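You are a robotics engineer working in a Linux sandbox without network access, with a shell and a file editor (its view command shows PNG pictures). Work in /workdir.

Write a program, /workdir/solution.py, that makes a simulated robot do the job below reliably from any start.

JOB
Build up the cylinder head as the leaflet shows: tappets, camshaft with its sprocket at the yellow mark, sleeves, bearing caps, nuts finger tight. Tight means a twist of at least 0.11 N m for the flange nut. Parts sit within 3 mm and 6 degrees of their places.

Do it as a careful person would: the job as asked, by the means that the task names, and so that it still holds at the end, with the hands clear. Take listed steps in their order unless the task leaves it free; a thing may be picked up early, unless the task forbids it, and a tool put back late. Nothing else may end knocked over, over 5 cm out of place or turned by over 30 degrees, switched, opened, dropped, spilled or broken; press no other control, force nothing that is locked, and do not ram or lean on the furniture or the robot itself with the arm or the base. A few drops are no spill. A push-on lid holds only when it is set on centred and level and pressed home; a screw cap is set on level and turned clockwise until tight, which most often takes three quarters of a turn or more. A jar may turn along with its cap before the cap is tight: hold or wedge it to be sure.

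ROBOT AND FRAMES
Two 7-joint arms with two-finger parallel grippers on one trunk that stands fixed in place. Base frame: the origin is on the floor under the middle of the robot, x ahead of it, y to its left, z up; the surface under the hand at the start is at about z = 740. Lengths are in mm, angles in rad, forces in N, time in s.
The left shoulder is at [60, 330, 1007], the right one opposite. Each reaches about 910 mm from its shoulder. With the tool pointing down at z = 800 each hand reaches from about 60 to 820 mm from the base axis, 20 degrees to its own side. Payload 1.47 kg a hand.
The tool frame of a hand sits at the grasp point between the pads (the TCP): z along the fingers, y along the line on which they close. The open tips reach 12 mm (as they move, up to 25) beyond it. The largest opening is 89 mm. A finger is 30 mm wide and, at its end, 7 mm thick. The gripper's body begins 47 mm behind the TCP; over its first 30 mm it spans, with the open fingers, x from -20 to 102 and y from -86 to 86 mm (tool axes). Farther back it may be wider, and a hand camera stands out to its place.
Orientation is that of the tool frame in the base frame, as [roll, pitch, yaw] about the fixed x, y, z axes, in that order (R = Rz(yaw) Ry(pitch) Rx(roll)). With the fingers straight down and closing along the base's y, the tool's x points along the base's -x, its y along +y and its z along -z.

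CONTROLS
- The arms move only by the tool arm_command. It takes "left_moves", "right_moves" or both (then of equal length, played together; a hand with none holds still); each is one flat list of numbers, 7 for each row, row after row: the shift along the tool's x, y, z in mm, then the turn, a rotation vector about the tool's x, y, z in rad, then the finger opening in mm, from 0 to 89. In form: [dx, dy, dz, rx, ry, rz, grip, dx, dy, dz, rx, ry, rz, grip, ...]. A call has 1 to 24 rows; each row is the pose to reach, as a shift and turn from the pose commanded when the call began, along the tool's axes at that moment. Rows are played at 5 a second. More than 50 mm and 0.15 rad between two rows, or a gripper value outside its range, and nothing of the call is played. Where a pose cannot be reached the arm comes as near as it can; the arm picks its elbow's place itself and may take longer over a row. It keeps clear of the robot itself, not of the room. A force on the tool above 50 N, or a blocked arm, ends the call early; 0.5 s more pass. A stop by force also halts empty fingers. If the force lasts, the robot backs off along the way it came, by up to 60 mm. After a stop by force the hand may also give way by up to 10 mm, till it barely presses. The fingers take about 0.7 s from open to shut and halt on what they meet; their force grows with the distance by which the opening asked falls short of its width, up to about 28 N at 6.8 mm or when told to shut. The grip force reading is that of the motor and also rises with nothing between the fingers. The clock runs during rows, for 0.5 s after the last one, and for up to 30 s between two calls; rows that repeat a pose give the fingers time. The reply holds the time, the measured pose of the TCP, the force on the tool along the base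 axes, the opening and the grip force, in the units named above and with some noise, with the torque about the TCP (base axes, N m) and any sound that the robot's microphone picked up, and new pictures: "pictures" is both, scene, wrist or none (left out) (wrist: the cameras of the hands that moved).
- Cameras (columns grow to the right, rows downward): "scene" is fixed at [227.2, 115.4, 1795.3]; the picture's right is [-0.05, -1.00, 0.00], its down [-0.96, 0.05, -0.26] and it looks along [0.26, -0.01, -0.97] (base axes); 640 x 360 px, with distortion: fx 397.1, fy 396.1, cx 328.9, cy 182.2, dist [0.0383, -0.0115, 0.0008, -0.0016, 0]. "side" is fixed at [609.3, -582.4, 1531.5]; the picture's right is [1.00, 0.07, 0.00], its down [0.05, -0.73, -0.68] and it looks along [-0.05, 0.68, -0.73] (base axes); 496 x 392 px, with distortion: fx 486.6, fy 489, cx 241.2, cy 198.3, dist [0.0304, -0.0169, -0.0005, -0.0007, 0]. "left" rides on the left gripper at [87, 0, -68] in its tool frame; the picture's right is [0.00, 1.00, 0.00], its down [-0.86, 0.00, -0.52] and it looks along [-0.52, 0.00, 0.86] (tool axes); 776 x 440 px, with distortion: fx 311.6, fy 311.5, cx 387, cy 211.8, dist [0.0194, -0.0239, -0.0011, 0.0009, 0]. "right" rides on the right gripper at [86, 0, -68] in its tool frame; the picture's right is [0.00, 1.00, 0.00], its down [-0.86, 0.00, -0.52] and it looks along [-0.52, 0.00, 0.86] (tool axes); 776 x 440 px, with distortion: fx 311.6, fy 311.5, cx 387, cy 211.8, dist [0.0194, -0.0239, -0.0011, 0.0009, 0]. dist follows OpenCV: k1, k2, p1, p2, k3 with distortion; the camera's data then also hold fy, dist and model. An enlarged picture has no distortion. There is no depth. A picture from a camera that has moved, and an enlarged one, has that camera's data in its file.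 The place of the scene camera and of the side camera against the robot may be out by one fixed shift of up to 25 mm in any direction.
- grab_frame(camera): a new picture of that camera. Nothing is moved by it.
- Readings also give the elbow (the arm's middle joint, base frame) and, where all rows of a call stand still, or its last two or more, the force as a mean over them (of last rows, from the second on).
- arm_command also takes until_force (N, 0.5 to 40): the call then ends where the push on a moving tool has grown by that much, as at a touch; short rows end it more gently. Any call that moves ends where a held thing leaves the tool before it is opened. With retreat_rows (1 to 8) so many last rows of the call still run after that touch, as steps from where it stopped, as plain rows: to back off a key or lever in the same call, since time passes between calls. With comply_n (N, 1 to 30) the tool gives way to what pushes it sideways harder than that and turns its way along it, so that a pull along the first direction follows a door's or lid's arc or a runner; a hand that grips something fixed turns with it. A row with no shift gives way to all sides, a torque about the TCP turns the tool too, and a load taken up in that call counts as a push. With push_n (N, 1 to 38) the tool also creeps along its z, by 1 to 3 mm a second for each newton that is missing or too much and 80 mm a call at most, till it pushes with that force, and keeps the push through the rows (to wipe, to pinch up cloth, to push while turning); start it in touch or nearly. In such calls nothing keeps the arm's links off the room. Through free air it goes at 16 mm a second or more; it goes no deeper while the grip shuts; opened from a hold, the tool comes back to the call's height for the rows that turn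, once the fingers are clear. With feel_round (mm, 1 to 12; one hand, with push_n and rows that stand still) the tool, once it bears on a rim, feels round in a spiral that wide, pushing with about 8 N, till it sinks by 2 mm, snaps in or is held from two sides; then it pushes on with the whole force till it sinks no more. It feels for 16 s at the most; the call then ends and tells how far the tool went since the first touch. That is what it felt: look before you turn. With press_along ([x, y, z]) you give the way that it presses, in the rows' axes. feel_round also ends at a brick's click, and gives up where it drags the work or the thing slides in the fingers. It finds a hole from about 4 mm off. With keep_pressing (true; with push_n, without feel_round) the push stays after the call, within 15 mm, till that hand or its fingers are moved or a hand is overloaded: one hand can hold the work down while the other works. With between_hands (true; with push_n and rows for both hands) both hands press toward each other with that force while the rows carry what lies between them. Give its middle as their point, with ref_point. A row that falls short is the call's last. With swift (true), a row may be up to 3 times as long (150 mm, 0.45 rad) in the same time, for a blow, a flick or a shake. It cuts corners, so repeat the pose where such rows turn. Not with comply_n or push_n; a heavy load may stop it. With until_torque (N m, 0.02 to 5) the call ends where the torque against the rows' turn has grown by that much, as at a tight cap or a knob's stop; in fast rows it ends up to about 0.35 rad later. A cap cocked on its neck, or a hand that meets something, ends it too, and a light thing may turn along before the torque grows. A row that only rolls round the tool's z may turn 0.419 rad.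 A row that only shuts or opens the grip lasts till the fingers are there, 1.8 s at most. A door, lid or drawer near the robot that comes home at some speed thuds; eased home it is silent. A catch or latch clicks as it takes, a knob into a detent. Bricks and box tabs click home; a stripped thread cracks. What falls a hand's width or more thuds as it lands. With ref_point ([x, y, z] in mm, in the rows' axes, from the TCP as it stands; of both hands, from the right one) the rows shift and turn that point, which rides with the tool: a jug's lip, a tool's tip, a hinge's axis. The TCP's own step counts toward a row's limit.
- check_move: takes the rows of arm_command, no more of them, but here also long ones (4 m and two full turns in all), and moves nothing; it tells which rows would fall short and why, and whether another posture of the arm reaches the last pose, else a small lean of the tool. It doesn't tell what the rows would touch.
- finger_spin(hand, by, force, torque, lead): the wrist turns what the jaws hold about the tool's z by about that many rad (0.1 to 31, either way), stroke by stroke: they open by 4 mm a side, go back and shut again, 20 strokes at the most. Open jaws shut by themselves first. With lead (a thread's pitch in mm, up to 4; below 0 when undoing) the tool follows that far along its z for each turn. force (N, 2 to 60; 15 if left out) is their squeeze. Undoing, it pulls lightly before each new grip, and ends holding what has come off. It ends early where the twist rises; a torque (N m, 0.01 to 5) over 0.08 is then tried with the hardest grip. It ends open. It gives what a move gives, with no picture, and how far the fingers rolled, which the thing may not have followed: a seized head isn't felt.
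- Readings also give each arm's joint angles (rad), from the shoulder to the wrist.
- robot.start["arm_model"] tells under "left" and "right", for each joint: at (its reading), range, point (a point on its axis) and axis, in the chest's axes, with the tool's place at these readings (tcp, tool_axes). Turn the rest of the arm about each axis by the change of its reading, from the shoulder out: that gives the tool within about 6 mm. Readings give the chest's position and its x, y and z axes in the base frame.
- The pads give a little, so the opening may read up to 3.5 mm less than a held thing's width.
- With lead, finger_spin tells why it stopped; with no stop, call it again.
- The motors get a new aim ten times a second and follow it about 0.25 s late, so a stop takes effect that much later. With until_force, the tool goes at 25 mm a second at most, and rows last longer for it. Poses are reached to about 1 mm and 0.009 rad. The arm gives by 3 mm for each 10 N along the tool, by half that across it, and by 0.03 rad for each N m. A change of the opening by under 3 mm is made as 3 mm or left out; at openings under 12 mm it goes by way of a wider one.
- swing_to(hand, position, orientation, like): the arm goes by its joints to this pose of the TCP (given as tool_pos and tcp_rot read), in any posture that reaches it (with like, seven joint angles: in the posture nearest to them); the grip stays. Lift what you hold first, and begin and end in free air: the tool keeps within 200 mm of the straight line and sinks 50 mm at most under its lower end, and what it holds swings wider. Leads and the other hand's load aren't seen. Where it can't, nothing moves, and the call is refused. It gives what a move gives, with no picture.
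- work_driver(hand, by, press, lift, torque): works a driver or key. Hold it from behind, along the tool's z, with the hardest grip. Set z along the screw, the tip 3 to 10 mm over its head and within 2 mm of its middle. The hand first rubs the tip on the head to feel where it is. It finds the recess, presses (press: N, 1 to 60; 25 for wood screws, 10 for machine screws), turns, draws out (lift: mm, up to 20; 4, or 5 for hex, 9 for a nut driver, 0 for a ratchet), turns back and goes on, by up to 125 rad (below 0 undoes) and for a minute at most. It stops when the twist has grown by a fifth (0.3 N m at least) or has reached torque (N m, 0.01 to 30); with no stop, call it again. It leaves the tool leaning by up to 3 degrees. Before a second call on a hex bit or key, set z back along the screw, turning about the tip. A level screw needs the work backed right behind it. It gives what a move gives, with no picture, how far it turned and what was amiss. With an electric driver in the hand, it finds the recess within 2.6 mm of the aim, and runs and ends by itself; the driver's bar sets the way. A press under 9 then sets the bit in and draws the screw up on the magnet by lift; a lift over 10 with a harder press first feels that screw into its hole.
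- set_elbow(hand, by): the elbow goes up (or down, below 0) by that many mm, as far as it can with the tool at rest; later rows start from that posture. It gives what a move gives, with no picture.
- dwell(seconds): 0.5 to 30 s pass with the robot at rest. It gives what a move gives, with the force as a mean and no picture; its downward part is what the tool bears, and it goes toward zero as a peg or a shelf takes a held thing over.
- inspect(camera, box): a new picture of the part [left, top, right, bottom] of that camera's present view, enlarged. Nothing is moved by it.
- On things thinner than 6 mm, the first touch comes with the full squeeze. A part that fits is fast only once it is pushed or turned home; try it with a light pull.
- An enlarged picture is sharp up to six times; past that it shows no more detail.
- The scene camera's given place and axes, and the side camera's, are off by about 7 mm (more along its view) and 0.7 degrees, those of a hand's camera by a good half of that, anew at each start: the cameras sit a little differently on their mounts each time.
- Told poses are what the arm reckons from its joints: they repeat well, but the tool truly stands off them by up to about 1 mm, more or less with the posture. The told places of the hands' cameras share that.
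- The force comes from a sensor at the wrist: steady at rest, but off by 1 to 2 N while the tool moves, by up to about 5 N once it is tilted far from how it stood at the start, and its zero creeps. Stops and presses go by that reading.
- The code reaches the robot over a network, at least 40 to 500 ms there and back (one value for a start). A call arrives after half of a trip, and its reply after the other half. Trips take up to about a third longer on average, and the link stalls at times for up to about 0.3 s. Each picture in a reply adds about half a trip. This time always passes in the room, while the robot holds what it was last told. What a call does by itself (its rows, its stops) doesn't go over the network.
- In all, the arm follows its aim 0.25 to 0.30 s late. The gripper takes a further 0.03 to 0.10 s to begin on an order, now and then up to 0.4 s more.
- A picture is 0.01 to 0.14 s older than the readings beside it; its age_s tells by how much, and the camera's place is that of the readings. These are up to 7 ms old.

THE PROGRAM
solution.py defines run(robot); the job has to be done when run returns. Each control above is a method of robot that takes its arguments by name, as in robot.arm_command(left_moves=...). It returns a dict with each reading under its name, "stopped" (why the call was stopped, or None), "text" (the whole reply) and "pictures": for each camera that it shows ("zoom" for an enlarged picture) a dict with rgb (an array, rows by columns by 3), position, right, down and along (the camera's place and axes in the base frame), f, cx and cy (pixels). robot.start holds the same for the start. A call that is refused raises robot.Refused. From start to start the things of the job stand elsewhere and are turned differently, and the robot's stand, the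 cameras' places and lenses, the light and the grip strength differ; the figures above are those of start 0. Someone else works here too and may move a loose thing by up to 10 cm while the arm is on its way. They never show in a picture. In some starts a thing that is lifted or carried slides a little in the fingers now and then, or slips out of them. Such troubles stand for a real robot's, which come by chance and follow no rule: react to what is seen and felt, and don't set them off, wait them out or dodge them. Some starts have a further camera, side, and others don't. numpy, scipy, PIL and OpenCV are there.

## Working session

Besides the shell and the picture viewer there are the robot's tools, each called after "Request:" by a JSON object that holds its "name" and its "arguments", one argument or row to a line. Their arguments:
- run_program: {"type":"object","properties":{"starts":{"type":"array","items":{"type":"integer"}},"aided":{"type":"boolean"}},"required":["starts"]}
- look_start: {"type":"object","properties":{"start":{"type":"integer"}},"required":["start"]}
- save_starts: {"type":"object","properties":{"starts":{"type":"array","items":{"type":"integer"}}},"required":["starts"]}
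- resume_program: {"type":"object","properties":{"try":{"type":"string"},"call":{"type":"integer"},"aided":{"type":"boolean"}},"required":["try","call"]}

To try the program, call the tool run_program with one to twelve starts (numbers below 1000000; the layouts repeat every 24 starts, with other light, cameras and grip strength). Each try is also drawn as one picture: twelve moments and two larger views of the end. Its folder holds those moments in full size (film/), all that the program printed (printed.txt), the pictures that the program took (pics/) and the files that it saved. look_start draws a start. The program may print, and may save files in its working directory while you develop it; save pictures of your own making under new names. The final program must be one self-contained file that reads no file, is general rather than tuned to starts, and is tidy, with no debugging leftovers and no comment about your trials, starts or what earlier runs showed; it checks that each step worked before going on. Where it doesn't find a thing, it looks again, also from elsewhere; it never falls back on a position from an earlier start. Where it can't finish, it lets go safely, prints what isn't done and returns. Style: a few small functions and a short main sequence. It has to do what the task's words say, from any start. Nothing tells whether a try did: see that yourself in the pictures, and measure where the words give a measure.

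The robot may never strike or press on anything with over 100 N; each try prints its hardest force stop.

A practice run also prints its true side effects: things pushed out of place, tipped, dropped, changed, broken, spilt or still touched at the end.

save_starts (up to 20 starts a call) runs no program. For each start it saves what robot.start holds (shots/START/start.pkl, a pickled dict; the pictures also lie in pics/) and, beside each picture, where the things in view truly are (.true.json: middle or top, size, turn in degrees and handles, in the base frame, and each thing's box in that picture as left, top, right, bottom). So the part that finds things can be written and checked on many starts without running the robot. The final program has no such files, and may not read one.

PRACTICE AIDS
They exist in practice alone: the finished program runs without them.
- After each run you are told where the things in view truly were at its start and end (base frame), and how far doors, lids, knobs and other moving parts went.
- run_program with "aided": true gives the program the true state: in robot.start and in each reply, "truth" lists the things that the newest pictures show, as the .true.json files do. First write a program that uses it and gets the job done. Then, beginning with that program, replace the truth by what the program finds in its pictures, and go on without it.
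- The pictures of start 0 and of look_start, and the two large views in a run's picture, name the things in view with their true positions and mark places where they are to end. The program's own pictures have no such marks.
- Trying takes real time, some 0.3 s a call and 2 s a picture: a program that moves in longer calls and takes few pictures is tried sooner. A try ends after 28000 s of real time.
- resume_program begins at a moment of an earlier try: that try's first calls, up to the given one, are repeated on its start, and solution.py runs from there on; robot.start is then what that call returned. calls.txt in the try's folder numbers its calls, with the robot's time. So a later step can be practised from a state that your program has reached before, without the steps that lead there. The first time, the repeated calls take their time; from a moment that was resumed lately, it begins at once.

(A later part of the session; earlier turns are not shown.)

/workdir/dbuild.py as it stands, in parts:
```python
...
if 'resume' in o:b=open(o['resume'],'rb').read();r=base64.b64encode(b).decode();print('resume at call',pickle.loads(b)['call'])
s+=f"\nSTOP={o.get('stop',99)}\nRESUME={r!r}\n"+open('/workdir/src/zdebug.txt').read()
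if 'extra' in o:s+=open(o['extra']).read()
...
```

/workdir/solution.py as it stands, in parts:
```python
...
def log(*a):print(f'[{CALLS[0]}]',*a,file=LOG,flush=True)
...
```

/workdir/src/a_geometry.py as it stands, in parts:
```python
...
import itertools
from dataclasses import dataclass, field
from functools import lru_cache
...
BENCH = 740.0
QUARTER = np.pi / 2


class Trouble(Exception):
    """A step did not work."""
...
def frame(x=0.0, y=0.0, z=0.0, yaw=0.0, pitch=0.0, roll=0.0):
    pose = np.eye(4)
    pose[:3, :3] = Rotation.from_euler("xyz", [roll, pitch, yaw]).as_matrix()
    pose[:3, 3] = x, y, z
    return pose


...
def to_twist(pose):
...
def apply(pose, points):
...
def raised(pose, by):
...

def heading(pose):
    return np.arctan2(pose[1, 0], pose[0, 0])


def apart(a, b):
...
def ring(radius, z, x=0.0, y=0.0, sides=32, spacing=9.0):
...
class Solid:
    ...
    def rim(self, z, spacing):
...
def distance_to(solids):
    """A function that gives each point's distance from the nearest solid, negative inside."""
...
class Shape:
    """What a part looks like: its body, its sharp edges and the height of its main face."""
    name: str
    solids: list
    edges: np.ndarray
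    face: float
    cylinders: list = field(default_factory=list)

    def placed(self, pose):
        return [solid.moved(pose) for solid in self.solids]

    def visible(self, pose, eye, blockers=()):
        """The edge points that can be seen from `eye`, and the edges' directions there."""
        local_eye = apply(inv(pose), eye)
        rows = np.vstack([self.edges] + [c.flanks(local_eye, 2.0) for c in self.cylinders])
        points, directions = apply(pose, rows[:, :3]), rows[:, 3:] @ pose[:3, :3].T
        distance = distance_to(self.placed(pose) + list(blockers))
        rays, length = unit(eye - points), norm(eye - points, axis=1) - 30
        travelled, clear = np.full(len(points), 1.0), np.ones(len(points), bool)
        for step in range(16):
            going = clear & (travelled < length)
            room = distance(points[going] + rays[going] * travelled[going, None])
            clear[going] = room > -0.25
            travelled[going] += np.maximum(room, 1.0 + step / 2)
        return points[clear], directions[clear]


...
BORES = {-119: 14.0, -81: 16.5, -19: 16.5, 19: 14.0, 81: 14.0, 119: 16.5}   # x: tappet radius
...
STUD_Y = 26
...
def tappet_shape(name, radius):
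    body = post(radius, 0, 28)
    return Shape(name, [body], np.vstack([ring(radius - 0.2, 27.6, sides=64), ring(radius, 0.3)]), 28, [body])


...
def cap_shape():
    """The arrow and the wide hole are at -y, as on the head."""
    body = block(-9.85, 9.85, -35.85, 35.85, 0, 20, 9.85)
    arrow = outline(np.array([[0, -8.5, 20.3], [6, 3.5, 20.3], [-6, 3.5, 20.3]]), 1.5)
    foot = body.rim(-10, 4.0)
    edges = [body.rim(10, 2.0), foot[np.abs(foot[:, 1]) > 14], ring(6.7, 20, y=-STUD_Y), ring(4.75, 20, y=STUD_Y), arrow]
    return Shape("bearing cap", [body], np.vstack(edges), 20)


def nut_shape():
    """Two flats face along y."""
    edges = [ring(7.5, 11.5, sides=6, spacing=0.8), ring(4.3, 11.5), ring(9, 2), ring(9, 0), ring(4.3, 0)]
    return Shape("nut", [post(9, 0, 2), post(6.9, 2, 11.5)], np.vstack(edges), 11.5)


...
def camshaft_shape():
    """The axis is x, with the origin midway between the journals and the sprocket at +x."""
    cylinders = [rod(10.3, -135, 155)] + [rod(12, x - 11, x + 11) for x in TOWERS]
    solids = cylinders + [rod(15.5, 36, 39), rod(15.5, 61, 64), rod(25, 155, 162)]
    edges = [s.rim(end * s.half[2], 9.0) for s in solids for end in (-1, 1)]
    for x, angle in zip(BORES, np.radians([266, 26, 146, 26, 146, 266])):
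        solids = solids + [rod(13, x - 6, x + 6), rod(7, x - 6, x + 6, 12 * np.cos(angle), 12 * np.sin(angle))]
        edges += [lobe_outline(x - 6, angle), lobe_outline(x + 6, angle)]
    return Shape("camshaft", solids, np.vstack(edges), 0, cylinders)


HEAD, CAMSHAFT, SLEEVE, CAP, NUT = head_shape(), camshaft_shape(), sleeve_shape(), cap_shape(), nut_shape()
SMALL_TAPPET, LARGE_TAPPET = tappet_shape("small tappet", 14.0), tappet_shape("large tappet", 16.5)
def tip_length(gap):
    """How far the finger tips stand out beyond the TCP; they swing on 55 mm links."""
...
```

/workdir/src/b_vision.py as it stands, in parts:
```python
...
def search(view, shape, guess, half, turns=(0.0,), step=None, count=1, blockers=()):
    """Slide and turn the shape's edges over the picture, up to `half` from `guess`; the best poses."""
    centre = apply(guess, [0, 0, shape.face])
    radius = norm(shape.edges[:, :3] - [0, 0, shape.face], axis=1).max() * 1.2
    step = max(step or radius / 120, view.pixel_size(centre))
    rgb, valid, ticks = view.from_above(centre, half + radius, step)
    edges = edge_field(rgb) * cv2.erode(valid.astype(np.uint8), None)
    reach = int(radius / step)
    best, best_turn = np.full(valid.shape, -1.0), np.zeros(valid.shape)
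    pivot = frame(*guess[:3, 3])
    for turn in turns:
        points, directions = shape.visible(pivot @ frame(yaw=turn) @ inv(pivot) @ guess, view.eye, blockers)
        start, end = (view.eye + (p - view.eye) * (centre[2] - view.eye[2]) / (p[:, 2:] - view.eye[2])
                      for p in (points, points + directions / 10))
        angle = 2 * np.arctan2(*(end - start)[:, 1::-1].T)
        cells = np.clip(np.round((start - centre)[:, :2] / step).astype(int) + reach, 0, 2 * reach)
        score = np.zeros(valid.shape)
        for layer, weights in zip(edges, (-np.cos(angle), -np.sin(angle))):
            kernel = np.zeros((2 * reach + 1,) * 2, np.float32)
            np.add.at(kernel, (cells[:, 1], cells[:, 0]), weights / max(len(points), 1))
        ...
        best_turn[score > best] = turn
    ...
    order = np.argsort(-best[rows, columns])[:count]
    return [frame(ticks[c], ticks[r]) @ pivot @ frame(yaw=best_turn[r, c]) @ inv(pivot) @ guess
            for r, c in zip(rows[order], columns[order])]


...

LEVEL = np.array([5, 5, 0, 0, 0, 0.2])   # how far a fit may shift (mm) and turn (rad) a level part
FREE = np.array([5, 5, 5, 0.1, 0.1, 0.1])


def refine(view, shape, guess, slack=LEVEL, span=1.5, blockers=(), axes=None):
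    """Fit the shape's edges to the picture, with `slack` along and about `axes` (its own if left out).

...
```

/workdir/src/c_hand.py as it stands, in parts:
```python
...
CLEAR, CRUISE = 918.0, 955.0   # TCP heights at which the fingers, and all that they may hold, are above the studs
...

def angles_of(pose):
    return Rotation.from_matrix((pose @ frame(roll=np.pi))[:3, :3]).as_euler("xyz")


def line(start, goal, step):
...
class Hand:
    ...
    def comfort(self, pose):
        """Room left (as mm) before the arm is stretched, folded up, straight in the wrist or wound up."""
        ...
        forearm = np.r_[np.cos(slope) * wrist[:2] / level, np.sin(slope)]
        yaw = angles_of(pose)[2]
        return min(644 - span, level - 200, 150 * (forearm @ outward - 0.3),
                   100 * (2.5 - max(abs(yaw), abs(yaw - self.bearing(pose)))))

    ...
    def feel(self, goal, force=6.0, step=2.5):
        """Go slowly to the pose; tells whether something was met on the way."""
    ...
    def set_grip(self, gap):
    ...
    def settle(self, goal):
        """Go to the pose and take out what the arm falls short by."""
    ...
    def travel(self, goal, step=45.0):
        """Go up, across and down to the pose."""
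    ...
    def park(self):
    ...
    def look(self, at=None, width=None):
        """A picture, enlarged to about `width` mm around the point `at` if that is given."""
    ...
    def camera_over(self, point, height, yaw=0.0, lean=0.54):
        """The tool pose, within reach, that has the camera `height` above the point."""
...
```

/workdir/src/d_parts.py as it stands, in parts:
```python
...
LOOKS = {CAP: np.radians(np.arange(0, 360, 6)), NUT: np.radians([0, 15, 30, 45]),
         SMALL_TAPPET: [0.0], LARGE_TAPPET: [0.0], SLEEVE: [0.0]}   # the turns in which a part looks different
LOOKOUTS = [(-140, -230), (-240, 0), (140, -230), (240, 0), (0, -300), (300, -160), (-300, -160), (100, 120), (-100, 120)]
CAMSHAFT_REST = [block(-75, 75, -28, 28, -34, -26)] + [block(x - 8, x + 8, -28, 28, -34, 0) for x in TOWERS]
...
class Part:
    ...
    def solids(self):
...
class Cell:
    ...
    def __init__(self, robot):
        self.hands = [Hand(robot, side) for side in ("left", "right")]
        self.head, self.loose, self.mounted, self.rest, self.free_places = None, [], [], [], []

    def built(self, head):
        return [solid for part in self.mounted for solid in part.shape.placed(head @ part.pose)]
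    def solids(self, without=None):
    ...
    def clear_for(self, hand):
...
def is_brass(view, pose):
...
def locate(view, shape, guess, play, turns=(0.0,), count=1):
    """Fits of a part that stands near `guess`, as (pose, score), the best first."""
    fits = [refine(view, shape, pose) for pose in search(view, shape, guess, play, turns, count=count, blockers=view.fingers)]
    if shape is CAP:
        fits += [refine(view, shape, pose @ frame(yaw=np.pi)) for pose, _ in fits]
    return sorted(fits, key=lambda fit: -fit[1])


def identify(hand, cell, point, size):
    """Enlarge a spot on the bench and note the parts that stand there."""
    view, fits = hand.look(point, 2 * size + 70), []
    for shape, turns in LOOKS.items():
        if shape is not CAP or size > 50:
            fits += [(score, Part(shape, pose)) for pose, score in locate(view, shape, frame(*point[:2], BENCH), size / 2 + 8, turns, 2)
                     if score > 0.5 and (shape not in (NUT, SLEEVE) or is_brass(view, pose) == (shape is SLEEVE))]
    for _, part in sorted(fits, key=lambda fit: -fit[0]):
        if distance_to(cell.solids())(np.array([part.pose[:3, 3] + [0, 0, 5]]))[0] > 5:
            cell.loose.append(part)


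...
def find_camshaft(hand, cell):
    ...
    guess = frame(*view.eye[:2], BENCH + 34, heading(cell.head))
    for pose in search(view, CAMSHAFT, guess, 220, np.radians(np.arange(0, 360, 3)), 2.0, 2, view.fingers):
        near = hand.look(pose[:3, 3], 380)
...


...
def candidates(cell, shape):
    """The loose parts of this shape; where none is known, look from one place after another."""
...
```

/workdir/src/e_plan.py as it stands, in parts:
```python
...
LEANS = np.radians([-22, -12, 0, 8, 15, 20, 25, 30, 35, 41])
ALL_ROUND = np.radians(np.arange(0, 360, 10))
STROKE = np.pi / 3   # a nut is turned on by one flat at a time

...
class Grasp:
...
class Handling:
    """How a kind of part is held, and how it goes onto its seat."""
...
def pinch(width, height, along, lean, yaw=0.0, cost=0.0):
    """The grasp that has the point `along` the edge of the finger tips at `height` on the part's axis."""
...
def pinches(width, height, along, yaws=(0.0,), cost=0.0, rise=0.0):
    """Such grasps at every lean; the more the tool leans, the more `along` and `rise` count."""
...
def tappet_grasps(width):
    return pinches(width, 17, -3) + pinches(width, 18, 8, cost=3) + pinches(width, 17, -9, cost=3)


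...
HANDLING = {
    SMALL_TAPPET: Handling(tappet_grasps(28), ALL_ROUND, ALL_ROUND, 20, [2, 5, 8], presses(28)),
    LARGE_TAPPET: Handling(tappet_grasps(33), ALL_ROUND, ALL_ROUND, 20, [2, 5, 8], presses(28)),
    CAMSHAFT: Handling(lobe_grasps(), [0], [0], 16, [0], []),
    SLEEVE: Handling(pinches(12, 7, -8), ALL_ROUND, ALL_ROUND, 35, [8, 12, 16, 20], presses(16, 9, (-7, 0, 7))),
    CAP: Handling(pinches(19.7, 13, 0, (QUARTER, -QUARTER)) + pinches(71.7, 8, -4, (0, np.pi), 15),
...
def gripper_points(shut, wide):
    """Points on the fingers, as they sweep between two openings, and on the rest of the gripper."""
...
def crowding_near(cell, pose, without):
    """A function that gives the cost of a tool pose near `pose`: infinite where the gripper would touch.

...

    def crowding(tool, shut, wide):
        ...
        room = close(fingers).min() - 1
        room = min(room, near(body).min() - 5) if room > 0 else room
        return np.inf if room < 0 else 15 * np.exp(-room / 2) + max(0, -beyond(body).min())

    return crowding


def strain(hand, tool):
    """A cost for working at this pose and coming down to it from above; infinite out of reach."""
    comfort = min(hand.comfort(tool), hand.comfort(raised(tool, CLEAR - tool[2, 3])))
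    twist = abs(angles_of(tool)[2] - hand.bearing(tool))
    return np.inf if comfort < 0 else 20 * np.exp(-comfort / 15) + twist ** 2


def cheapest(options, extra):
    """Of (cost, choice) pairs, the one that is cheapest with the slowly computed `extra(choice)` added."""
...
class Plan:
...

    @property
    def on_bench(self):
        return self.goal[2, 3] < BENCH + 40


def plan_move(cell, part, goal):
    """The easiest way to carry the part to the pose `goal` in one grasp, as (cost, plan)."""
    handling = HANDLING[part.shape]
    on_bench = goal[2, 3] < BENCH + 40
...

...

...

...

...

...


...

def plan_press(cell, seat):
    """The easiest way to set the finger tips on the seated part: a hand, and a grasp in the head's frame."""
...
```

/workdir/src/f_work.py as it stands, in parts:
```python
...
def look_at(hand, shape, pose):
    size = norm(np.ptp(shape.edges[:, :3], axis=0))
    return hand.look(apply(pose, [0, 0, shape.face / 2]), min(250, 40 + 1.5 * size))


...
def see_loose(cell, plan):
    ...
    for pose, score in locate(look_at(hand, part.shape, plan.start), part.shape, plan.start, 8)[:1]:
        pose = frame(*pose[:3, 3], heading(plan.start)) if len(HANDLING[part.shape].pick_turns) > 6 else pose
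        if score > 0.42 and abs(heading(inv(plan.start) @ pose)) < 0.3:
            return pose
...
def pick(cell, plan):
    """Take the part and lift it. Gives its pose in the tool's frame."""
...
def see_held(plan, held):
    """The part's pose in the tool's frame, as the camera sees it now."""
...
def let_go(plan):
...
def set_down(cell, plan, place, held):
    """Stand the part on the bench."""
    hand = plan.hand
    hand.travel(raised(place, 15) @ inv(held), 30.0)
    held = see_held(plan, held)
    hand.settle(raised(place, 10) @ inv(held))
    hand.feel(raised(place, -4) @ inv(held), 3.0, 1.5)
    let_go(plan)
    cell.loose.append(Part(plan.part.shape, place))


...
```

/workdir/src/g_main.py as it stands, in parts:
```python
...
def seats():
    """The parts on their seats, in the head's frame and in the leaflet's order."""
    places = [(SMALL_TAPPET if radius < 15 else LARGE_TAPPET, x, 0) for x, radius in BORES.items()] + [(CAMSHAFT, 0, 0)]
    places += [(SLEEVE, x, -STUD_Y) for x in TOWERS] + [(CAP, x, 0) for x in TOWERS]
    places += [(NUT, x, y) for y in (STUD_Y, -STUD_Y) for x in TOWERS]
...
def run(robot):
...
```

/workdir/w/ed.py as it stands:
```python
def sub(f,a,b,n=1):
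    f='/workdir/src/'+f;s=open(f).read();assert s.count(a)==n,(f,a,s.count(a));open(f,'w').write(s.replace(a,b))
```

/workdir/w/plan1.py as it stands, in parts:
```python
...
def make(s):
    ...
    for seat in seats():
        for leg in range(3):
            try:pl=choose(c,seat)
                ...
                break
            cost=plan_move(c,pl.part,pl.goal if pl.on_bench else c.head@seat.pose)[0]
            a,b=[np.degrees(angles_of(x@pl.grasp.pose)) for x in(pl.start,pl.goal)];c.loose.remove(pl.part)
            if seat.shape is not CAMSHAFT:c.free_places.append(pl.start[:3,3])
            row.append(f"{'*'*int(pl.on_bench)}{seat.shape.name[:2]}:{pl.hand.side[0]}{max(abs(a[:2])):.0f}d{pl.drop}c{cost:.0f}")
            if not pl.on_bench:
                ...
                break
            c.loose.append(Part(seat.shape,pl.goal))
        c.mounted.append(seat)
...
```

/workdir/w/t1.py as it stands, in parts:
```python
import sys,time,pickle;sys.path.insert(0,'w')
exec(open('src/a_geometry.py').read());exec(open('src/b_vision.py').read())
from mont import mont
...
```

```bash
cd /workdir && cat > w/plan3.py <<'E'
import sys;exec(open('w/plan1.py').read().split("if __name__")[0])
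s=int(sys.argv[1]);k=int(sys.argv[2]);c=make(s);S=seats();c.mounted=[S[int(i)] for i in sys.argv[3]];goal=c.head@S[k].pose;w=2*S[k].shape.solids[0].radius
if len(sys.argv)>4:c.head=frame(*c.head[:3,3],np.radians(float(sys.argv[4])));goal=c.head@S[k].pose
print(goal[:3,3],np.degrees(heading(c.head)))
D=distance_to(c.solids());out=[]
for hand in c.hands:
  for lean in np.radians([15,20,25,30,35,41,47]):
    for yaw in np.radians(np.arange(-100,100,5)):
      for along,h,d in((-3,17,8),(8,18,8),(-9,17,8),(3,20,8),(3,20,10),(8,21,10),(-3,20,10)):
        tool=raised(frame(*goal[:3,3]),d)@pinch(w,h,along,lean,yaw).pose
        cf=min(hand.comfort(tool),hand.comfort(raised(tool,CLEAR-tool[2,3])))
        if cf<-6 or cf>25:continue
        f,b=(D(apply(tool,p)).min() for p in gripper_points(w+1,w+7))
        out.append((round(min(f-1,b-5,cf/3),1),hand.side,round(np.degrees(lean),1),round(np.degrees(yaw),1),(along,h,d),round(cf),round(f,1),round(b,1)))
for o in sorted(out)[::-1][:5]:print(*o)
E
(python3 w/plan3.py 22 3 01; python3 w/plan3.py 22 2 013) > w/a.txt & (python3 w/plan3.py 22 3 012;python3 w/plan3.py 22 2 01); wait; cat w/a.txt; grep -l . runs/007_start22/* | head; cat runs/007_start22/printed.txt | head
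```

```text
[765.2 -39.  801. ] -92.4
-1.7 left 30.0 -75.0 (-3, 20, 10) -4 -0.7 5.8
-1.8 left 30.0 -65.0 (3, 20, 10) 16 -0.8 5.9
-2.1 left 30.0 -75.0 (-3, 17, 8) -4 -0.7 2.9
-2.1 left 25.0 -65.0 (3, 20, 10) 0 -1.1 6.7
-2.2 left 30.0 -65.0 (3, 20, 8) 16 -1.2 4.7
[766.8  -1.  801. ] -92.4
2.3 right 25.0 60.0 (8, 21, 10) 23 3.3 7.8
1.8 right 25.0 70.0 (3, 20, 10) 5 3.0 6.9
1.8 right 20.0 60.0 (8, 21, 10) 6 3.1 10.0
0.3 right 20.0 55.0 (8, 21, 10) 11 1.3 6.4
0.3 right 20.0 55.0 (8, 18, 8) 11 1.3 5.8
[765.2 -39.  801. ] -92.4
1.2 left 25.0 -65.0 (8, 21, 10) 4 4.5 7.3
-0.1 left 30.0 -65.0 (3, 20, 10) 16 0.9 5.9
-0.3 left 30.0 -65.0 (3, 20, 8) 16 0.9 4.7
-0.3 left 30.0 -70.0 (8, 21, 10) 11 4.5 4.7
-0.4 left 25.0 -65.0 (8, 18, 8) 4 1.3 4.6
[766.8  -1.  801. ] -92.4
1.8 right 25.0 70.0 (3, 20, 10) 5 3.0 6.9
0.1 right 25.0 70.0 (3, 20, 8) 5 3.0 5.1
0.1 right 25.0 65.0 (3, 20, 10) 13 1.1 6.2
-0.1 right 35.0 80.0 (-3, 20, 10) 7 3.4 4.9
-0.1 right 25.0 75.0 (8, 21, 10) 0 1.9 5.4
runs/007_start22/calls.txt
runs/007_start22/film.png
runs/007_start22/out.pkl
runs/007_start22/printed.txt
runs/007_start22/solution.py
 fit_head right [762.51 -13.07 739.41] 0.87 comfort 70 [-0.39 -0.41  0.96  2.04  0.05  0.9   0.57]
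 fit_head right [762.67 -15.45 741.66] 0.87 comfort 19 [-0.04  0.8   0.9   0.96 -0.65  1.45  0.36]
 fit_head right [766.19 -13.7  739.93] 0.88 comfort 15 [ 0.38  0.82  0.55  0.9  -0.89  1.55  1.63]
 fit_head right [764.54 -19.67 738.83] 0.83 comfort 12 [ 0.24  1.06  0.67  0.85 -1.2   0.61  0.8 ]
 fit_head right [762.89 -21.45 739.63] 0.84 comfort 18 [-0.29  1.09  1.31  0.94 -0.67  1.31 -0.82]
right HEAD [766.75 -19.15 739.14] -93.91 [ 2.28 -2.95  0.89  0.15  0.5   4.04]
 fit_head left [765.07 -22.19 740.92] 0.91 comfort 14 [ 0.23  0.71  0.43  0.93 -0.31  1.41  0.25]
 fit_head left [764.18 -19.29 741.23] 0.84 comfort 18 [-0.11  0.86  0.77  0.98 -0.14  1.19 -1.01]
 fit_head left [764.44 -22.55 740.18] 0.89 comfort -49 [ 0.98  0.31 -0.55  1.98 -0.71  0.    0.92]
 fit_head left [766.22 -22.21 740.41] 0.89 comfort 14 [ 0.92  0.8  -0.5   0.93 -0.13  1.37  1.38]grep: runs/007_start22/film: Is a directory
grep: runs/007_start22/pics: Is a directory
```

```bash
cd /workdir && grep -n '\.top\b\|LOOKS' src/*.py | cut -c1-140; python3 - <<'E'
exec(open('/workdir/w/ed.py').read())
# geometry
sub('a_geometry.py','''def heading(pose):''','''def spun(pose, turn, about=None):
    """The pose turned about the upright through a point, or through its own origin."""
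    pivot = frame(*(pose[:3, 3] if about is None else about))
    return pivot @ frame(yaw=turn) @ inv(pivot) @ pose


def heading(pose):''')
sub('a_geometry.py','''    """What a part looks like: its body, its sharp edges and the height of its main face."""''',
'''    """What a part looks like: its body, its sharp edges, the height of its main face and the turns that change its look."""''')
sub('a_geometry.py','''    cylinders: list = field(default_factory=list)

    def placed''','''    cylinders: list = field(default_factory=list)
    turns: tuple = (0.0,)

    def middle(self, pose):
        return apply(pose, [0, 0, self.face / 2])

    def laid(self, pose, place):
        """The pose, shifted so that the part rests on the place."""
        return frame(*place - np.r_[self.middle(pose)[:2], apply(pose, self.edges[:, :3])[:, 2].min()]) @ pose

    def placed''')
sub('a_geometry.py','''QUARTER = np.pi / 2
''','''QUARTER = np.pi / 2
ALL_ROUND = np.radians(np.arange(0, 360, 10))
''')
sub('a_geometry.py','np.vstack(edges), 20)','np.vstack(edges), 20, turns=np.radians(np.arange(0, 360, 6)))')
sub('a_geometry.py','np.vstack(edges), 11.5)','np.vstack(edges), 11.5, turns=np.radians([0, 15, 30, 45]))')
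sub('a_geometry.py','np.vstack(edges), 0, cylinders)','np.vstack(edges), 0, cylinders, np.radians(np.arange(0, 360, 3)))')
sub('a_geometry.py','''    foot = body.rim(-10, 4.0)
    edges = [body.rim(10, 2.0), foot[np.abs(foot[:, 1]) > 14], ring(6.7, 20, y=-STUD_Y), ring(4.75, 20, y=STUD_Y), arrow]
''','''    foot = body.rim(-10, 4.0)
    edges = [body.rim(10, 2.0), foot[np.abs(foot[:, 1]) > 14], arrow]
    edges += [ring(radius, z, y=y) for radius, y in ((6.7, -STUD_Y), (4.75, STUD_Y)) for z in (0, 20)]
''')
# vision
sub('b_vision.py','''    centre = apply(guess, [0, 0, shape.face])
''','''    centre = np.r_[shape.middle(guess)[:2], apply(guess, [0, 0, shape.face])[2]]
''')
sub('b_vision.py','''    pivot = frame(*guess[:3, 3])
    for turn in turns:
        points, directions = shape.visible(pivot @ frame(yaw=turn) @ inv(pivot) @ guess, view.eye, blockers)''','''    for turn in turns:
        points, directions = shape.visible(spun(guess, turn, centre), view.eye, blockers)''')
sub('b_vision.py','''    return [frame(ticks[c], ticks[r]) @ pivot @ frame(yaw=best_turn[r, c]) @ inv(pivot) @ guess
            for r, c in zip(rows[order], columns[order])]''','''    return [frame(ticks[c], ticks[r]) @ spun(guess, best_turn[r, c], centre) for r, c in zip(rows[order], columns[order])]''')
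sub('b_vision.py','''LEVEL = np.array([5, 5, 0, 0, 0, 0.2])   # how far a fit may shift (mm) and turn (rad) a level part
FREE = np.array([5, 5, 5, 0.1, 0.1, 0.1])
''','''FREE = np.array([5, 5, 5, 0.1, 0.1, 0.1])   # how far a fit may shift (mm) and turn (rad) a shape
''')
sub('b_vision.py','slack=LEVEL','slack')
sub('zdebug.txt','slack=LEVEL','slack')
# hand
sub('c_hand.py','''        return min(644 - span, level - 200, 150 * (forearm @ outward - 0.3),
''','''        return min(644 - span, level - 200, 150 * (forearm @ outward - 0.3), 500 * (-0.45 - axis[2]),
''')
# parts
s=open('/workdir/src/d_parts.py').read()
a=s.index('LOOKS =');b=s.index('LOOKOUTS =')
s=s[:a]+'''ON_ITS_SIDE, ON_ITS_HEAD = frame(pitch=QUARTER), frame(pitch=np.pi)
FALLEN = {CAP: [ON_ITS_SIDE, ON_ITS_HEAD, inv(ON_ITS_SIDE)], NUT: [frame(roll=1.83), ON_ITS_HEAD], SLEEVE: [ON_ITS_SIDE],
          SMALL_TAPPET: [ON_ITS_SIDE, ON_ITS_HEAD], LARGE_TAPPET: [ON_ITS_SIDE, ON_ITS_HEAD]}   # how a part can come to rest
'''+s[b:]
open('/workdir/src/d_parts.py','w').write(s)
sub('d_parts.py','''    @property
    def top(self):
        return apply(self.pose, [0, 0, self.shape.face])
''','''    @property
    def middle(self):
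        return self.shape.middle(self.pose)

    @property
    def upright(self):
        return self.pose[2, 2] > 0.9
''')
sub('d_parts.py','''self.free_places = None, [], [], [], []
''','''self.free_places = None, [], [], [], []
        self.lost = None   # the shape of a part that has got away and may lie in any way
''')
sub('d_parts.py','''    """Fits of a part that stands near `guess`, as (pose, score), the best first."""
    fits = [refine(view, shape, pose) for pose in search(view, shape, guess, play, turns, count=count, blockers=view.fingers)]
    if shape is CAP:
        fits += [refine(view, shape, pose @ frame(yaw=np.pi)) for pose, _ in fits]
    return sorted(fits, key=lambda fit: -fit[1])
''','''    """Fits of a part that rests near `guess`, as (pose, score), the best first."""
    poses = search(view, shape, guess, play, turns, count=count, blockers=view.fingers)
    poses += [pose @ frame(yaw=np.pi) for pose in poses if shape is CAP]
    slack = np.array([5, 5, 0, 0, 0, 0 if len(shape.turns) == 1 and abs(guess[2, 2]) > 0.9 else 0.2])
    return sorted((refine(view, shape, pose, slack, axes=frame(*shape.middle(pose))) for pose in poses), key=lambda fit: -fit[1])
''')
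sub('d_parts.py','''    """Enlarge a spot on the bench and note the parts that stand there."""
    view, fits = hand.look(point, 2 * size + 70), []
    for shape, turns in LOOKS.items():
        if shape is not CAP or size > 50:
            fits += [(score, Part(shape, pose)) for pose, score in locate(view, shape, frame(*point[:2], BENCH), size / 2 + 8, turns, 2)
                     if score > 0.5 and (shape not in (NUT, SLEEVE) or is_brass(view, pose) == (shape is SLEEVE))]
    for _, part in sorted(fits, key=lambda fit: -fit[0]):
        if distance_to(cell.solids())(np.array([part.pose[:3, 3] + [0, 0, 5]]))[0] > 5:
''','''    """Enlarge a spot on the bench and note the parts that are there."""
    view, fits = hand.look(point, 2 * size + 70), []
    guesses = [(shape, np.eye(4), shape.turns) for shape in FALLEN if shape is not CAP or size > 50]
    for shape, rest, turns in guesses + [(cell.lost, rest, ALL_ROUND) for rest in FALLEN.get(cell.lost, [])]:
        for pose, score in locate(view, shape, shape.laid(rest, np.r_[point[:2], BENCH]), size / 2 + 8, turns, 2):
            if score > 0.5 and (shape not in (NUT, SLEEVE) or is_brass(view, pose) == (shape is SLEEVE)):
                fits.append((score, Part(shape, pose)))
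    for _, part in sorted(fits, key=lambda fit: -fit[0]):
        if distance_to(cell.solids())(part.middle[None])[0] > 5:
''')
sub('d_parts.py','220, np.radians(np.arange(0, 360, 3)), 2.0','220, CAMSHAFT.turns, 2.0')
sub('a_geometry.py','ring(radius, 0.3)','ring(radius, 0)')
# planner
sub('e_plan.py','''ALL_ROUND = np.radians(np.arange(0, 360, 10))
''','''FINELY = np.radians(np.arange(0, 360, 5))
''')
sub('e_plan.py','pinches(width, 17, -9, cost=3)','pinches(width, 17, -9, cost=3) + pinches(width, 21, 8, cost=12)')
sub('e_plan.py','ALL_ROUND, ALL_ROUND, 20, [2, 5, 8]','ALL_ROUND, FINELY, 20, [2, 5, 8, 10]',2)
s=open('/workdir/src/e_plan.py').read()
a=s.index('def plan_move');b=s.index('def plan_press')
s=s[:a]+'''def plan_move(cell, part, goal, handling):
    """The easiest way to carry the part to the pose `goal` in one grasp, as (cost, plan)."""
    sweep = np.linspace(0, -STROKE, 4) if part.shape is NUT and goal[2, 3] > BENCH + 40 else [0]
    here, there = crowding_near(cell, part.pose, part), crowding_near(cell, goal, part)

    def picking(hand, grasp):
        starts = [spun(part.pose, turn) for turn in handling.pick_turns]
        return cheapest([(strain(hand, start @ grasp.pose), start) for start in starts],
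                        lambda start: (here(start @ grasp.pose, grasp.width + 1, grasp.width + 11), start))

    def letting_go(grasp, seat):
        return cheapest([(drop / 2, drop) for drop in handling.drops], lambda drop: (max(
            there(raised(spun(seat, turn), drop) @ grasp.pose, grasp.width + 1, grasp.width + 7) for turn in sweep), (seat, drop)))

    def placing(hand, grasp):
        seats = [spun(goal, turn) for turn in handling.seat_turns]
        return cheapest([(max(strain(hand, spun(seat, turn) @ grasp.pose) for turn in sweep), seat) for seat in seats],
                        lambda seat: letting_go(grasp, seat))

    def carrying(choice):
        first, start = picking(*choice)
        second, end = placing(*choice) if start is not None else (np.inf, None)
        return first + second, end and Plan(choice[0], part, choice[1], start, *end)

    return cheapest([(grasp.cost, (hand, grasp)) for hand in cell.hands for grasp in handling.grasps], carrying)


def free_places(cell, part):
    """Two places that other parts have left, with room around them and in easy reach of both arms."""
    room = distance_to(cell.solids(part))
    places = [place for place in cell.free_places if room(place[None] + [0, 0, 10])[0] > 40]
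    return sorted(places, key=lambda place: max(norm(place - hand.shoulder) for hand in cell.hands)
                  - 3 * min(100, room(place[None] + [0, 0, 10])[0]))[:2]


def plan_stopover(cell, part, goal):
    """The easiest first leg by way of a free place on the bench, where the part can be taken anew, as (cost, plan)."""
    handling = HANDLING[part.shape]
    turns = (0, -1, 1) if part.shape is CAP else (0,)
    stops = [frame(*place, heading(goal) + turn) for place in free_places(cell, part) for turn in turns]
    return cheapest([(plan_move(cell, Part(part.shape, stop), goal, handling)[0], stop) for stop in stops],
                    lambda stop: plan_move(cell, part, stop, replace(handling, drops=[0])))


def grasps_across(part, level):
    """Grasps that close along the y of the frame `level`, with the finger tips just over the ground."""
    width, body = np.ptp(apply(inv(level) @ part.pose, part.shape.edges[:, :3])[:, 1]), part.shape.solids[0]
    contact = apply(part.pose @ body.pose, np.linspace(-1, 1, 15)[:, None] * [0, 0, body.half[2]])
    for lean, yaw, x in itertools.product(np.radians([-33, -15, 0, 20, 40, 57]), (0, np.pi), range(-15, 16, 3)):
        tool = level @ frame(x) @ pinch(width, 2, -15 * np.sign(lean), lean, yaw).pose
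        along, _, depth = apply(inv(tool), contact).T
        covered = np.mean((abs(along) < 14) & (depth < tip_length(width) - 1))
        if covered > 0.45:
            yield Grasp(inv(part.pose) @ tool, width, 15 * (1 - covered))


def plan_righting(cell, part):
    """Give a fallen part a quarter turn towards upright; where there is no room for that, carry it to a free place first."""
    lying = abs(part.pose[2, 2]) < 0.9
    x, y, _ = np.cross(part.pose[:3, 2], [0, 0, 1]) if lying else part.pose[:3, 1]
    level = frame(*part.middle[:2], apply(part.pose, part.shape.edges[:, :3])[:, 2].min(), np.arctan2(-x, y))
    handling = Handling(list(grasps_across(part, level)), [0] if lying or part.shape is CAP else ALL_ROUND, [], 0, [0, 4, 8, 12, 16], [])
    for turn, seat_turns in (QUARTER, ALL_ROUND), (0, [-QUARTER, QUARTER]):
        goals = [part.shape.laid(frame(pitch=turn) @ inv(level) @ part.pose, place) for place in free_places(cell, part)]
        _, plan = cheapest([(0, goal) for goal in goals], lambda goal: plan_move(cell, part, goal, replace(handling, seat_turns=seat_turns)))
        if plan:
            return plan


def plan_clearing(cell, goal):
    """Move away a part that would be hard to get at under the camshaft's sprocket."""
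    overhang = distance_to(CAMSHAFT.placed(goal))
    for part in cell.loose:
        if part.shape is not CAMSHAFT and overhang(np.array([[*part.middle[:2], goal[2, 3]]]))[0] < 60:
            return plan_stopover(cell, part, frame(*part.pose[:3, 3]) @ frame(-150))[1]


def choose(cell, seat):
    """The next move that brings a part to this seat or nearer to it."""
    goal, parts = cell.head @ seat.pose, candidates(cell, seat.shape)
    fallen = [part for part in parts if not part.upright]
    plan = plan_righting(cell, fallen[0]) if fallen else plan_clearing(cell, goal) if seat.shape is CAMSHAFT else None
    if not plan:
        parts = [part for part in parts if part.upright]
        cost, plan = cheapest([(apart(part.pose, goal) / 50, part) for part in parts],
                              lambda part: plan_move(cell, part, goal, HANDLING[seat.shape]))
        if cost > 60 and seat.shape is not CAMSHAFT:
            plan = cheapest([(cost, None)] + [(15, part) for part in parts],
                            lambda part: plan_stopover(cell, part, goal) if part else (0, plan))[1]
    if not plan:
        raise Trouble(f"no {seat.shape.name} can be brought to its seat")
    return plan


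'''+s[b:]
open('/workdir/src/e_plan.py','w').write(s)
sub('a_geometry.py','import dataclass, field','import dataclass, field, replace')
sub('f_work.py','''        pose = frame(*pose[:3, 3], heading(plan.start)) if len(HANDLING[part.shape].pick_turns) > 6 else pose
        if score > 0.42 and abs(heading(inv(plan.start) @ pose)) < 0.3:''','''        if score > 0.38 and norm(to_twist(inv(plan.start) @ pose)[3:]) < 0.3:''')
sub('f_work.py','hand.look(apply(pose, [0, 0, shape.face / 2]), min','hand.look(shape.middle(pose), min')
s=open('/workdir/w/plan1.py').read()
s=s.replace("cost=plan_move(c,pl.part,pl.goal if pl.on_bench else c.head@seat.pose)[0]","cost=plan_move(c,pl.part,pl.goal if pl.on_bench else c.head@seat.pose,HANDLING[pl.part.shape])[0]").replace("c.loose.append(Part(seat.shape,pl.goal))","c.loose.append(Part(pl.part.shape,pl.goal))").replace("{seat.shape.name[:2]}:{pl","{pl.part.shape.name[:2]}:{pl").replace("for leg in range(3)","for leg in range(4)")
s=s.replace("return c\n","return c if s!=22 else (setattr(c,'head',frame(766.7,-19.2,BENCH,np.radians(-93.9))) or c)\n")
open('/workdir/w/plan1.py','w').write(s)
E
python3 w/plan1.py 22 6 & python3 w/plan1.py 12 21; wait
```

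```text
src/d_parts.py:4:LOOKS = {CAP: np.radians(np.arange(0, 360, 6)), NUT: np.radians([0, 15, 30, 45]),
src/d_parts.py:84:    for shape, turns in LOOKS.items():
22 sm:l20d8c12 la:l41d10c28 la:r20d8c33 sma:NONE(its seat) sm:r20d10c18 la:r20d10c14 *nu:r20d0c25 ca:r20d0c34 sl:l20d8c20P-15 sl:r20d8c18P-8 be:l20d4c21 be:l30d6c40 nu:l35d0c22 nu:r30d0c17 nu:r30d0c17 nu:r15d0c36 t114
12 sm:l15d8c10 la:l41d10c21 la:r30d8c19 sm:r15d10c24 sm:r15d8c13 la:r8d5c10 *nu:r15d0c13 ca:r15d0c13 sl:l15d8c17P-8 sl:l25d8c22P0 be:r30d6c18 be:l30d6c27 nu:r30d0c18 nu:r20d0c15 nu:l20d0c13 nu:r8d0c12 t118
21 sm:l15d8c10 la:l35d10c20 la:r20d8c29 sm:l30d8c29 sm:r20d10c16 la:r20d8c13 ca:l15d0c28 sl:l15d8c17P-8 sl:r20d8c18P-8 be:l30d0c43 *be:l20d0c30 be:l20d6c23 nu:l25d0c17 nu:r30d0c23 nu:r25d0c35 nu:r20d0c31 t102
6 sm:l8d5c7 la:l8d5c9 la:r25d8c15 sm:r8d5c12 sm:r0d5c10 la:r0d5c9 *nu:r15d0c12 ca:r8d0c7 sl:r8d8c15P0 sl:r15d12c19P0 be:l8d4c7 be:l15d6c28 nu:l15d0c14 nu:r15d0c13 nu:r15d0c13 nu:r0d0c11 t139
```

```bash
cd /workdir && sed -i 's/(3,20,10),(8,21,10),(-3,20,10))/(3,20,10),(8,21,10),(-3,20,10),(12,22,10),(5,22,10),(-9,20,10))/; s/np.radians(\[15,20,25,30,35,41,47\])/np.radians([20,22.5,25,27.5,30,35,41,47])/' w/plan3.py; (python3 w/plan3.py 22 3 01; python3 w/plan3.py 22 2 013) > w/a.txt & (python3 w/plan3.py 22 3 012;python3 w/plan3.py 22 2 01); wait; cat w/a.txt
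```

```text
[765.4 -38.2 801. ] -93.9
-0.9 left 27.5 -70.0 (3, 20, 10) 1 0.1 4.1
-1.5 left 35.0 -75.0 (5, 22, 10) 12 -0.1 3.5
-1.7 left 30.0 -75.0 (5, 22, 10) 0 0.0 3.3
-1.7 left 25.0 -70.0 (5, 22, 10) -5 -0.3 7.6
-1.8 right 25.0 80.0 (-9, 20, 10) -4 -0.8 4.4
[768.   -0.2 801. ] -93.9
2.8 right 22.5 60.0 (8, 21, 10) 13 3.8 7.8
2.3 right 25.0 65.0 (5, 22, 10) 13 3.3 7.4
2.3 right 20.0 60.0 (12, 22, 10) 7 7.0 9.2
2.2 right 22.5 65.0 (12, 22, 10) 9 6.7 7.2
2.2 right 22.5 65.0 (8, 21, 10) 7 5.7 7.6
[765.4 -38.2 801. ] -93.9
0.8 left 27.5 -65.0 (5, 22, 10) 10 1.8 6.3
0.6 left 25.0 -65.0 (8, 21, 10) 4 4.0 5.6
0.6 left 25.0 -65.0 (5, 22, 10) 2 1.6 8.5
0.4 left 27.5 -70.0 (5, 22, 10) 2 3.4 5.4
0.1 left 27.5 -70.0 (8, 21, 10) 4 5.4 5.1
[768.   -0.2 801. ] -93.9
1.7 right 25.0 70.0 (5, 22, 10) 5 3.7 7.6
1.3 right 25.0 70.0 (3, 20, 10) 4 3.6 7.1
1.1 right 27.5 75.0 (5, 22, 10) 3 5.0 6.3
0.7 right 27.5 75.0 (3, 20, 10) 2 5.9 6.6
0.7 right 27.5 75.0 (3, 20, 8) 2 5.4 5.7
```

```bash
cd /workdir && python3 - <<'E'
exec(open('/workdir/w/ed.py').read())
sub('g_main.py','''    places = [(SMALL_TAPPET if radius < 15 else LARGE_TAPPET, x, 0) for x, radius in BORES.items()] + [(CAMSHAFT, 0, 0)]
''','''    bores = sorted(BORES, key=lambda x: (abs(x), BORES[x]))   # the cramped ones first
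    places = [(SMALL_TAPPET if BORES[x] < 15 else LARGE_TAPPET, x, 0) for x in bores] + [(CAMSHAFT, 0, 0)]
''')
sub('e_plan.py','near(body).min() - 5','near(body).min() - 4')
sub('a_geometry.py','''    pose = np.eye(4)
    pose[:3, :3] = Rotation.from_euler("xyz", [roll, pitch, yaw]).as_matrix()
    pose[:3, 3] = x, y, z
    return pose
''','''    (sr, sp, sy), (cr, cp, cy) = np.sin([roll, pitch, yaw]), np.cos([roll, pitch, yaw])
    return np.array([[cy * cp, cy * sp * sr - sy * cr, cy * sp * cr + sy * sr, x],
                     [sy * cp, sy * sp * sr + cy * cr, sy * sp * cr - cy * sr, y],
                     [-sp, cp * sr, cp * cr, z], [0, 0, 0, 1]])
''')
sub('c_hand.py','''def angles_of(pose):
    return Rotation.from_matrix((pose @ frame(roll=np.pi))[:3, :3]).as_euler("xyz")
''','''def angles_of(pose):
    """A tool's roll, pitch and yaw, counted from fingers straight down."""
    return np.array([np.arctan2(-pose[2, 1], -pose[2, 2]), np.arcsin(-pose[2, 0]), heading(pose)])
''')
sub('c_hand.py','yaw = angles_of(pose)[2]','yaw = heading(pose)')
sub('e_plan.py','abs(angles_of(tool)[2] -','abs(heading(tool) -')
E
python3 -c "
import cProfile,pstats,sys
sys.argv=['x','22']
cProfile.run(open('w/plan1.py').read(),'/tmp/prof')
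pstats.Stats('/tmp/prof').sort_stats('cumtime').print_stats(22)" | cut -c1-230 | grep -v '^$' | head -32
```

```text
22 sm:l30d10c48 la:r35d10c35 sm:r20d10c17 la:l25d10c24 sm:l30d10c15 la:r20d10c14 *nu:r20d0c19 ca:r20d0c34 sl:l20d8c20P-15 sl:r20d8c18P-8 be:l20d4c20 be:l30d6c40 nu:l35d0c22 nu:r30d0c17 nu:r30d0c17 nu:r15d0c36 t73
Sun Jan  3 15:45:45 2027    /tmp/prof
         34691983 function calls (34405883 primitive calls) in 73.670 seconds
   Ordered by: cumulative time
   List reduced from 2535 to 22 due to restriction <22>
   ncalls  tottime  percall  cumtime  percall filename:lineno(function)
    545/1    0.029    0.000   73.675   73.675 {built-in method builtins.exec}
 16974/36    0.139    0.000   72.529    2.015 <string>:104(cheapest)
       49    0.002    0.000   72.426    1.478 <string>:129(plan_move)
     2304    0.050    0.000   72.013    0.031 <string>:148(carrying)
     1692    0.104    0.000   58.469    0.035 <string>:143(placing)
532420/280362    0.180    0.000   55.315    0.000 {built-in method builtins.max}
       16    0.000    0.000   48.273    3.017 <string>:206(choose)
       29    0.001    0.000   47.340    1.632 <string>:214(<lambda>)
    55843    0.279    0.000   42.241    0.001 <string>:88(crowding)
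    90299   11.234    0.000   40.092    0.000 <string>:139(distance)
    12911    0.016    0.000   38.714    0.003 <string>:146(<lambda>)
    12911    0.038    0.000   38.697    0.003 <string>:139(letting_go)
    49484    0.045    0.000   38.552    0.001 <string>:140(<lambda>)
    99433    0.162    0.000   38.459    0.000 <string>:140(<genexpr>)
   180598   28.286    0.000   28.286    0.000 <string>:143(corner)
   182090    0.524    0.000   19.492    0.000 <string>:97(strain)
   364180    5.730    0.000   16.928    0.000 <string>:51(comfort)
   229036    0.231    0.000   16.717    0.000 <string>:145(<genexpr>)
     2304    0.115    0.000   13.493    0.006 <string>:134(picking)
   334569    1.869    0.000    9.403    0.000 <string>:54(spun)
     5812    0.022    0.000    5.913    0.001 <string>:137(<lambda>)
   904488    4.224    0.000    5.426    0.000 <string>:28(frame)
```

```bash
cd /workdir && python3 - <<'E'
exec(open('/workdir/w/ed.py').read())
sub('f_work.py','''    """Stand the part on the bench."""
    hand = plan.hand
    hand.travel(raised(place, 15) @ inv(held), 30.0)
    held = see_held(plan, held)
    hand.settle(raised(place, 10) @ inv(held))
    hand.feel(raised(place, -4) @ inv(held), 3.0, 1.5)
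    let_go(plan)
    cell.loose.append(Part(plan.part.shape, place))
''','''    """Put the part down on the bench and see how it rests there."""
    hand = plan.hand
    hand.travel(raised(place, 30) @ inv(held), 30.0)
    held = see_held(plan, held)
    hand.settle(raised(place, 25) @ inv(held))
    hand.feel(raised(place, -4) @ inv(held), 3.0, 1.5)
    let_go(plan)
    survey(cell, *apply(inv(cell.head), place[:3, 3])[:2])
''')
E
cat > w/x_tip.py <<'E'
def survey(*a):pass
def tip(cell,part,place,sign=1):
    lying = abs(part.pose[2, 2]) < 0.9
    x, y, _ = np.cross(part.pose[:3, 2], [0, 0, 1]) if lying else part.pose[:3, 1]
    level = frame(*part.middle[:2], apply(part.pose, part.shape.edges[:, :3])[:, 2].min(), np.arctan2(-x, y))
    handling = Handling(list(grasps_across(part, level)), [0] if lying or part.shape is CAP else ALL_ROUND, ALL_ROUND, 0, [0, 4, 8, 12, 16], [])
    goal=part.shape.laid(frame(pitch=sign*QUARTER) @ inv(level) @ part.pose, np.r_[place,BENCH])
    t=time.time();c,plan=plan_move(cell,part,goal,handling);log('TIP',part.shape.name,len(handling.grasps),c,time.time()-t)
    if not plan:return
    cell.clear_for(plan.hand).park()
    try:
        held=pick(cell,plan);set_down(cell,plan,plan.goal,held)
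    except Trouble:
        plan.hand.set_grip(plan.grasp.width+11);return
    new=Part(part.shape,plan.goal);cell.loose.append(new)
    h=plan.hand;h.travel(h.camera_over(np.r_[place+[20,30],BENCH],340));keep(h.look(),cell,new);keep(h.look(new.middle,2*60+70 if part.shape is CAP else 130),cell,new)
    return new
PICS=[]
def keep(v,cell,part):
    PICS.append(dict(pic=v.picture,corr=v.correction,fingers=[(s.pose,s.half,s.radius) for s in v.fingers],shape=part.shape.name,pose=part.pose,truth=[t for t in ROBOT[0].last.get('truth',[]) if t['name'].endswith(part.shape.name)]))
    log('TRUTH',part.middle,[(t['centre'],t.get('tilt')) for t in PICS[-1]['truth'] if norm(t['centre'][:2]-part.middle[:2])<60])
    pickle.dump(PICS,open('pics.pkl','wb'))
def experiment(cell):
    get=lambda sh,x,y:min((p for p in cell.loose if p.shape is sh and p.upright),key=lambda p:norm(p.pose[:2,3]-[x,y]))
    p=tip(cell,get(LARGE_TAPPET,500,-145),np.array([420,-170.]))
    if p:tip(cell,p,np.array([420,-170.]),-1)
    tip(cell,get(SMALL_TAPPET,468,260),np.array([400,290.]))
    tip(cell,get(SLEEVE,555,277),np.array([540,290.]))
    tip(cell,get(CAP,615,351),np.array([620,330.]))
    tip(cell,get(NUT,590,-211),np.array([510,-200.]))
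E
./dbuild.py resume=runs/010_start0/cp00.pkl extra=w/x_tip.py
```

```text
resume at call 50
```

Request:
{"name": "resume_program", "arguments": {
  "try": "010_start0",
  "call": 50,
  "aided": true
}}

```text
start 0: the program ran to its end; ended at 280 s after 99 calls; force stops 0; side effects: none; picture: runs/026_start0/film.png
truly, at the start (base frame, mm): small tappet middle [468.0, 260.0, 754.0], turned 34.0 degrees; large tappet middle [439.0, 50.0, 754.0], turned 5.0 degrees; large tappet middle [467.0, -10.0, 754.0], turned -71.0 degrees; small tappet middle [419.0, 204.0, 754.0], turned -128.0 degrees; small tappet middle [472.0, 105.0, 754.0], turned -176.0 degrees; large tappet middle [500.0, -145.0, 754.0], turned -95.0 degrees; camshaft middle [544.0, 51.0, 774.0], turned -87.0 degrees; dowel sleeve middle [457.0, 325.0, 748.0], turned -48.0 degrees; bearing cap middle [615.0, 351.0, 750.0], turned -121.0 degrees; dowel sleeve middle [555.0, 277.0, 748.0], turned 46.0 degrees; bearing cap middle [747.0, 364.0, 750.0], turned 74.0 degrees; flange nut middle [615.0, -173.0, 746.0], turned 3.0 degrees; flange nut middle [611.0, -133.0, 746.0], turned -50.0 degrees; flange nut middle [670.0, -209.0, 746.0], turned -29.0 degrees; flange nut middle [590.0, -211.0, 746.0], turned 65.0 degrees; camshaft rest middle [542.0, 67.0, 757.0], turned -87.0 degrees
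truly, at the end (base frame, mm): small tappet middle [401.0, 289.0, 754.0], turned -100.0 degrees; large tappet middle [439.0, 50.0, 754.0], turned 5.0 degrees; large tappet middle [467.0, -10.0, 754.0], turned -71.0 degrees; small tappet middle [419.0, 204.0, 754.0], turned -128.0 degrees; small tappet middle [472.0, 105.0, 754.0], turned -176.0 degrees; large tappet middle [421.0, -171.0, 754.0], turned 84.0 degrees; camshaft middle [544.0, 51.0, 774.0], turned -87.0 degrees; dowel sleeve middle [549.0, 313.0, 748.0], turned -46.0 degrees; bearing cap middle [610.0, 336.0, 750.0], turned -171.0 degrees; dowel sleeve middle [539.0, 292.0, 746.0], turned 118.0 degrees; bearing cap middle [747.0, 364.0, 750.0], turned 74.0 degrees; flange nut middle [615.0, -173.0, 746.0], turned 3.0 degrees; flange nut middle [611.0, -133.0, 746.0], turned -50.0 degrees; flange nut middle [670.0, -209.0, 746.0], turned -29.0 degrees; flange nut middle [590.0, -211.0, 746.0], turned 65.0 degrees; fuse middle [823.0, 562.0, 809.0], turned 2.0 degrees
```

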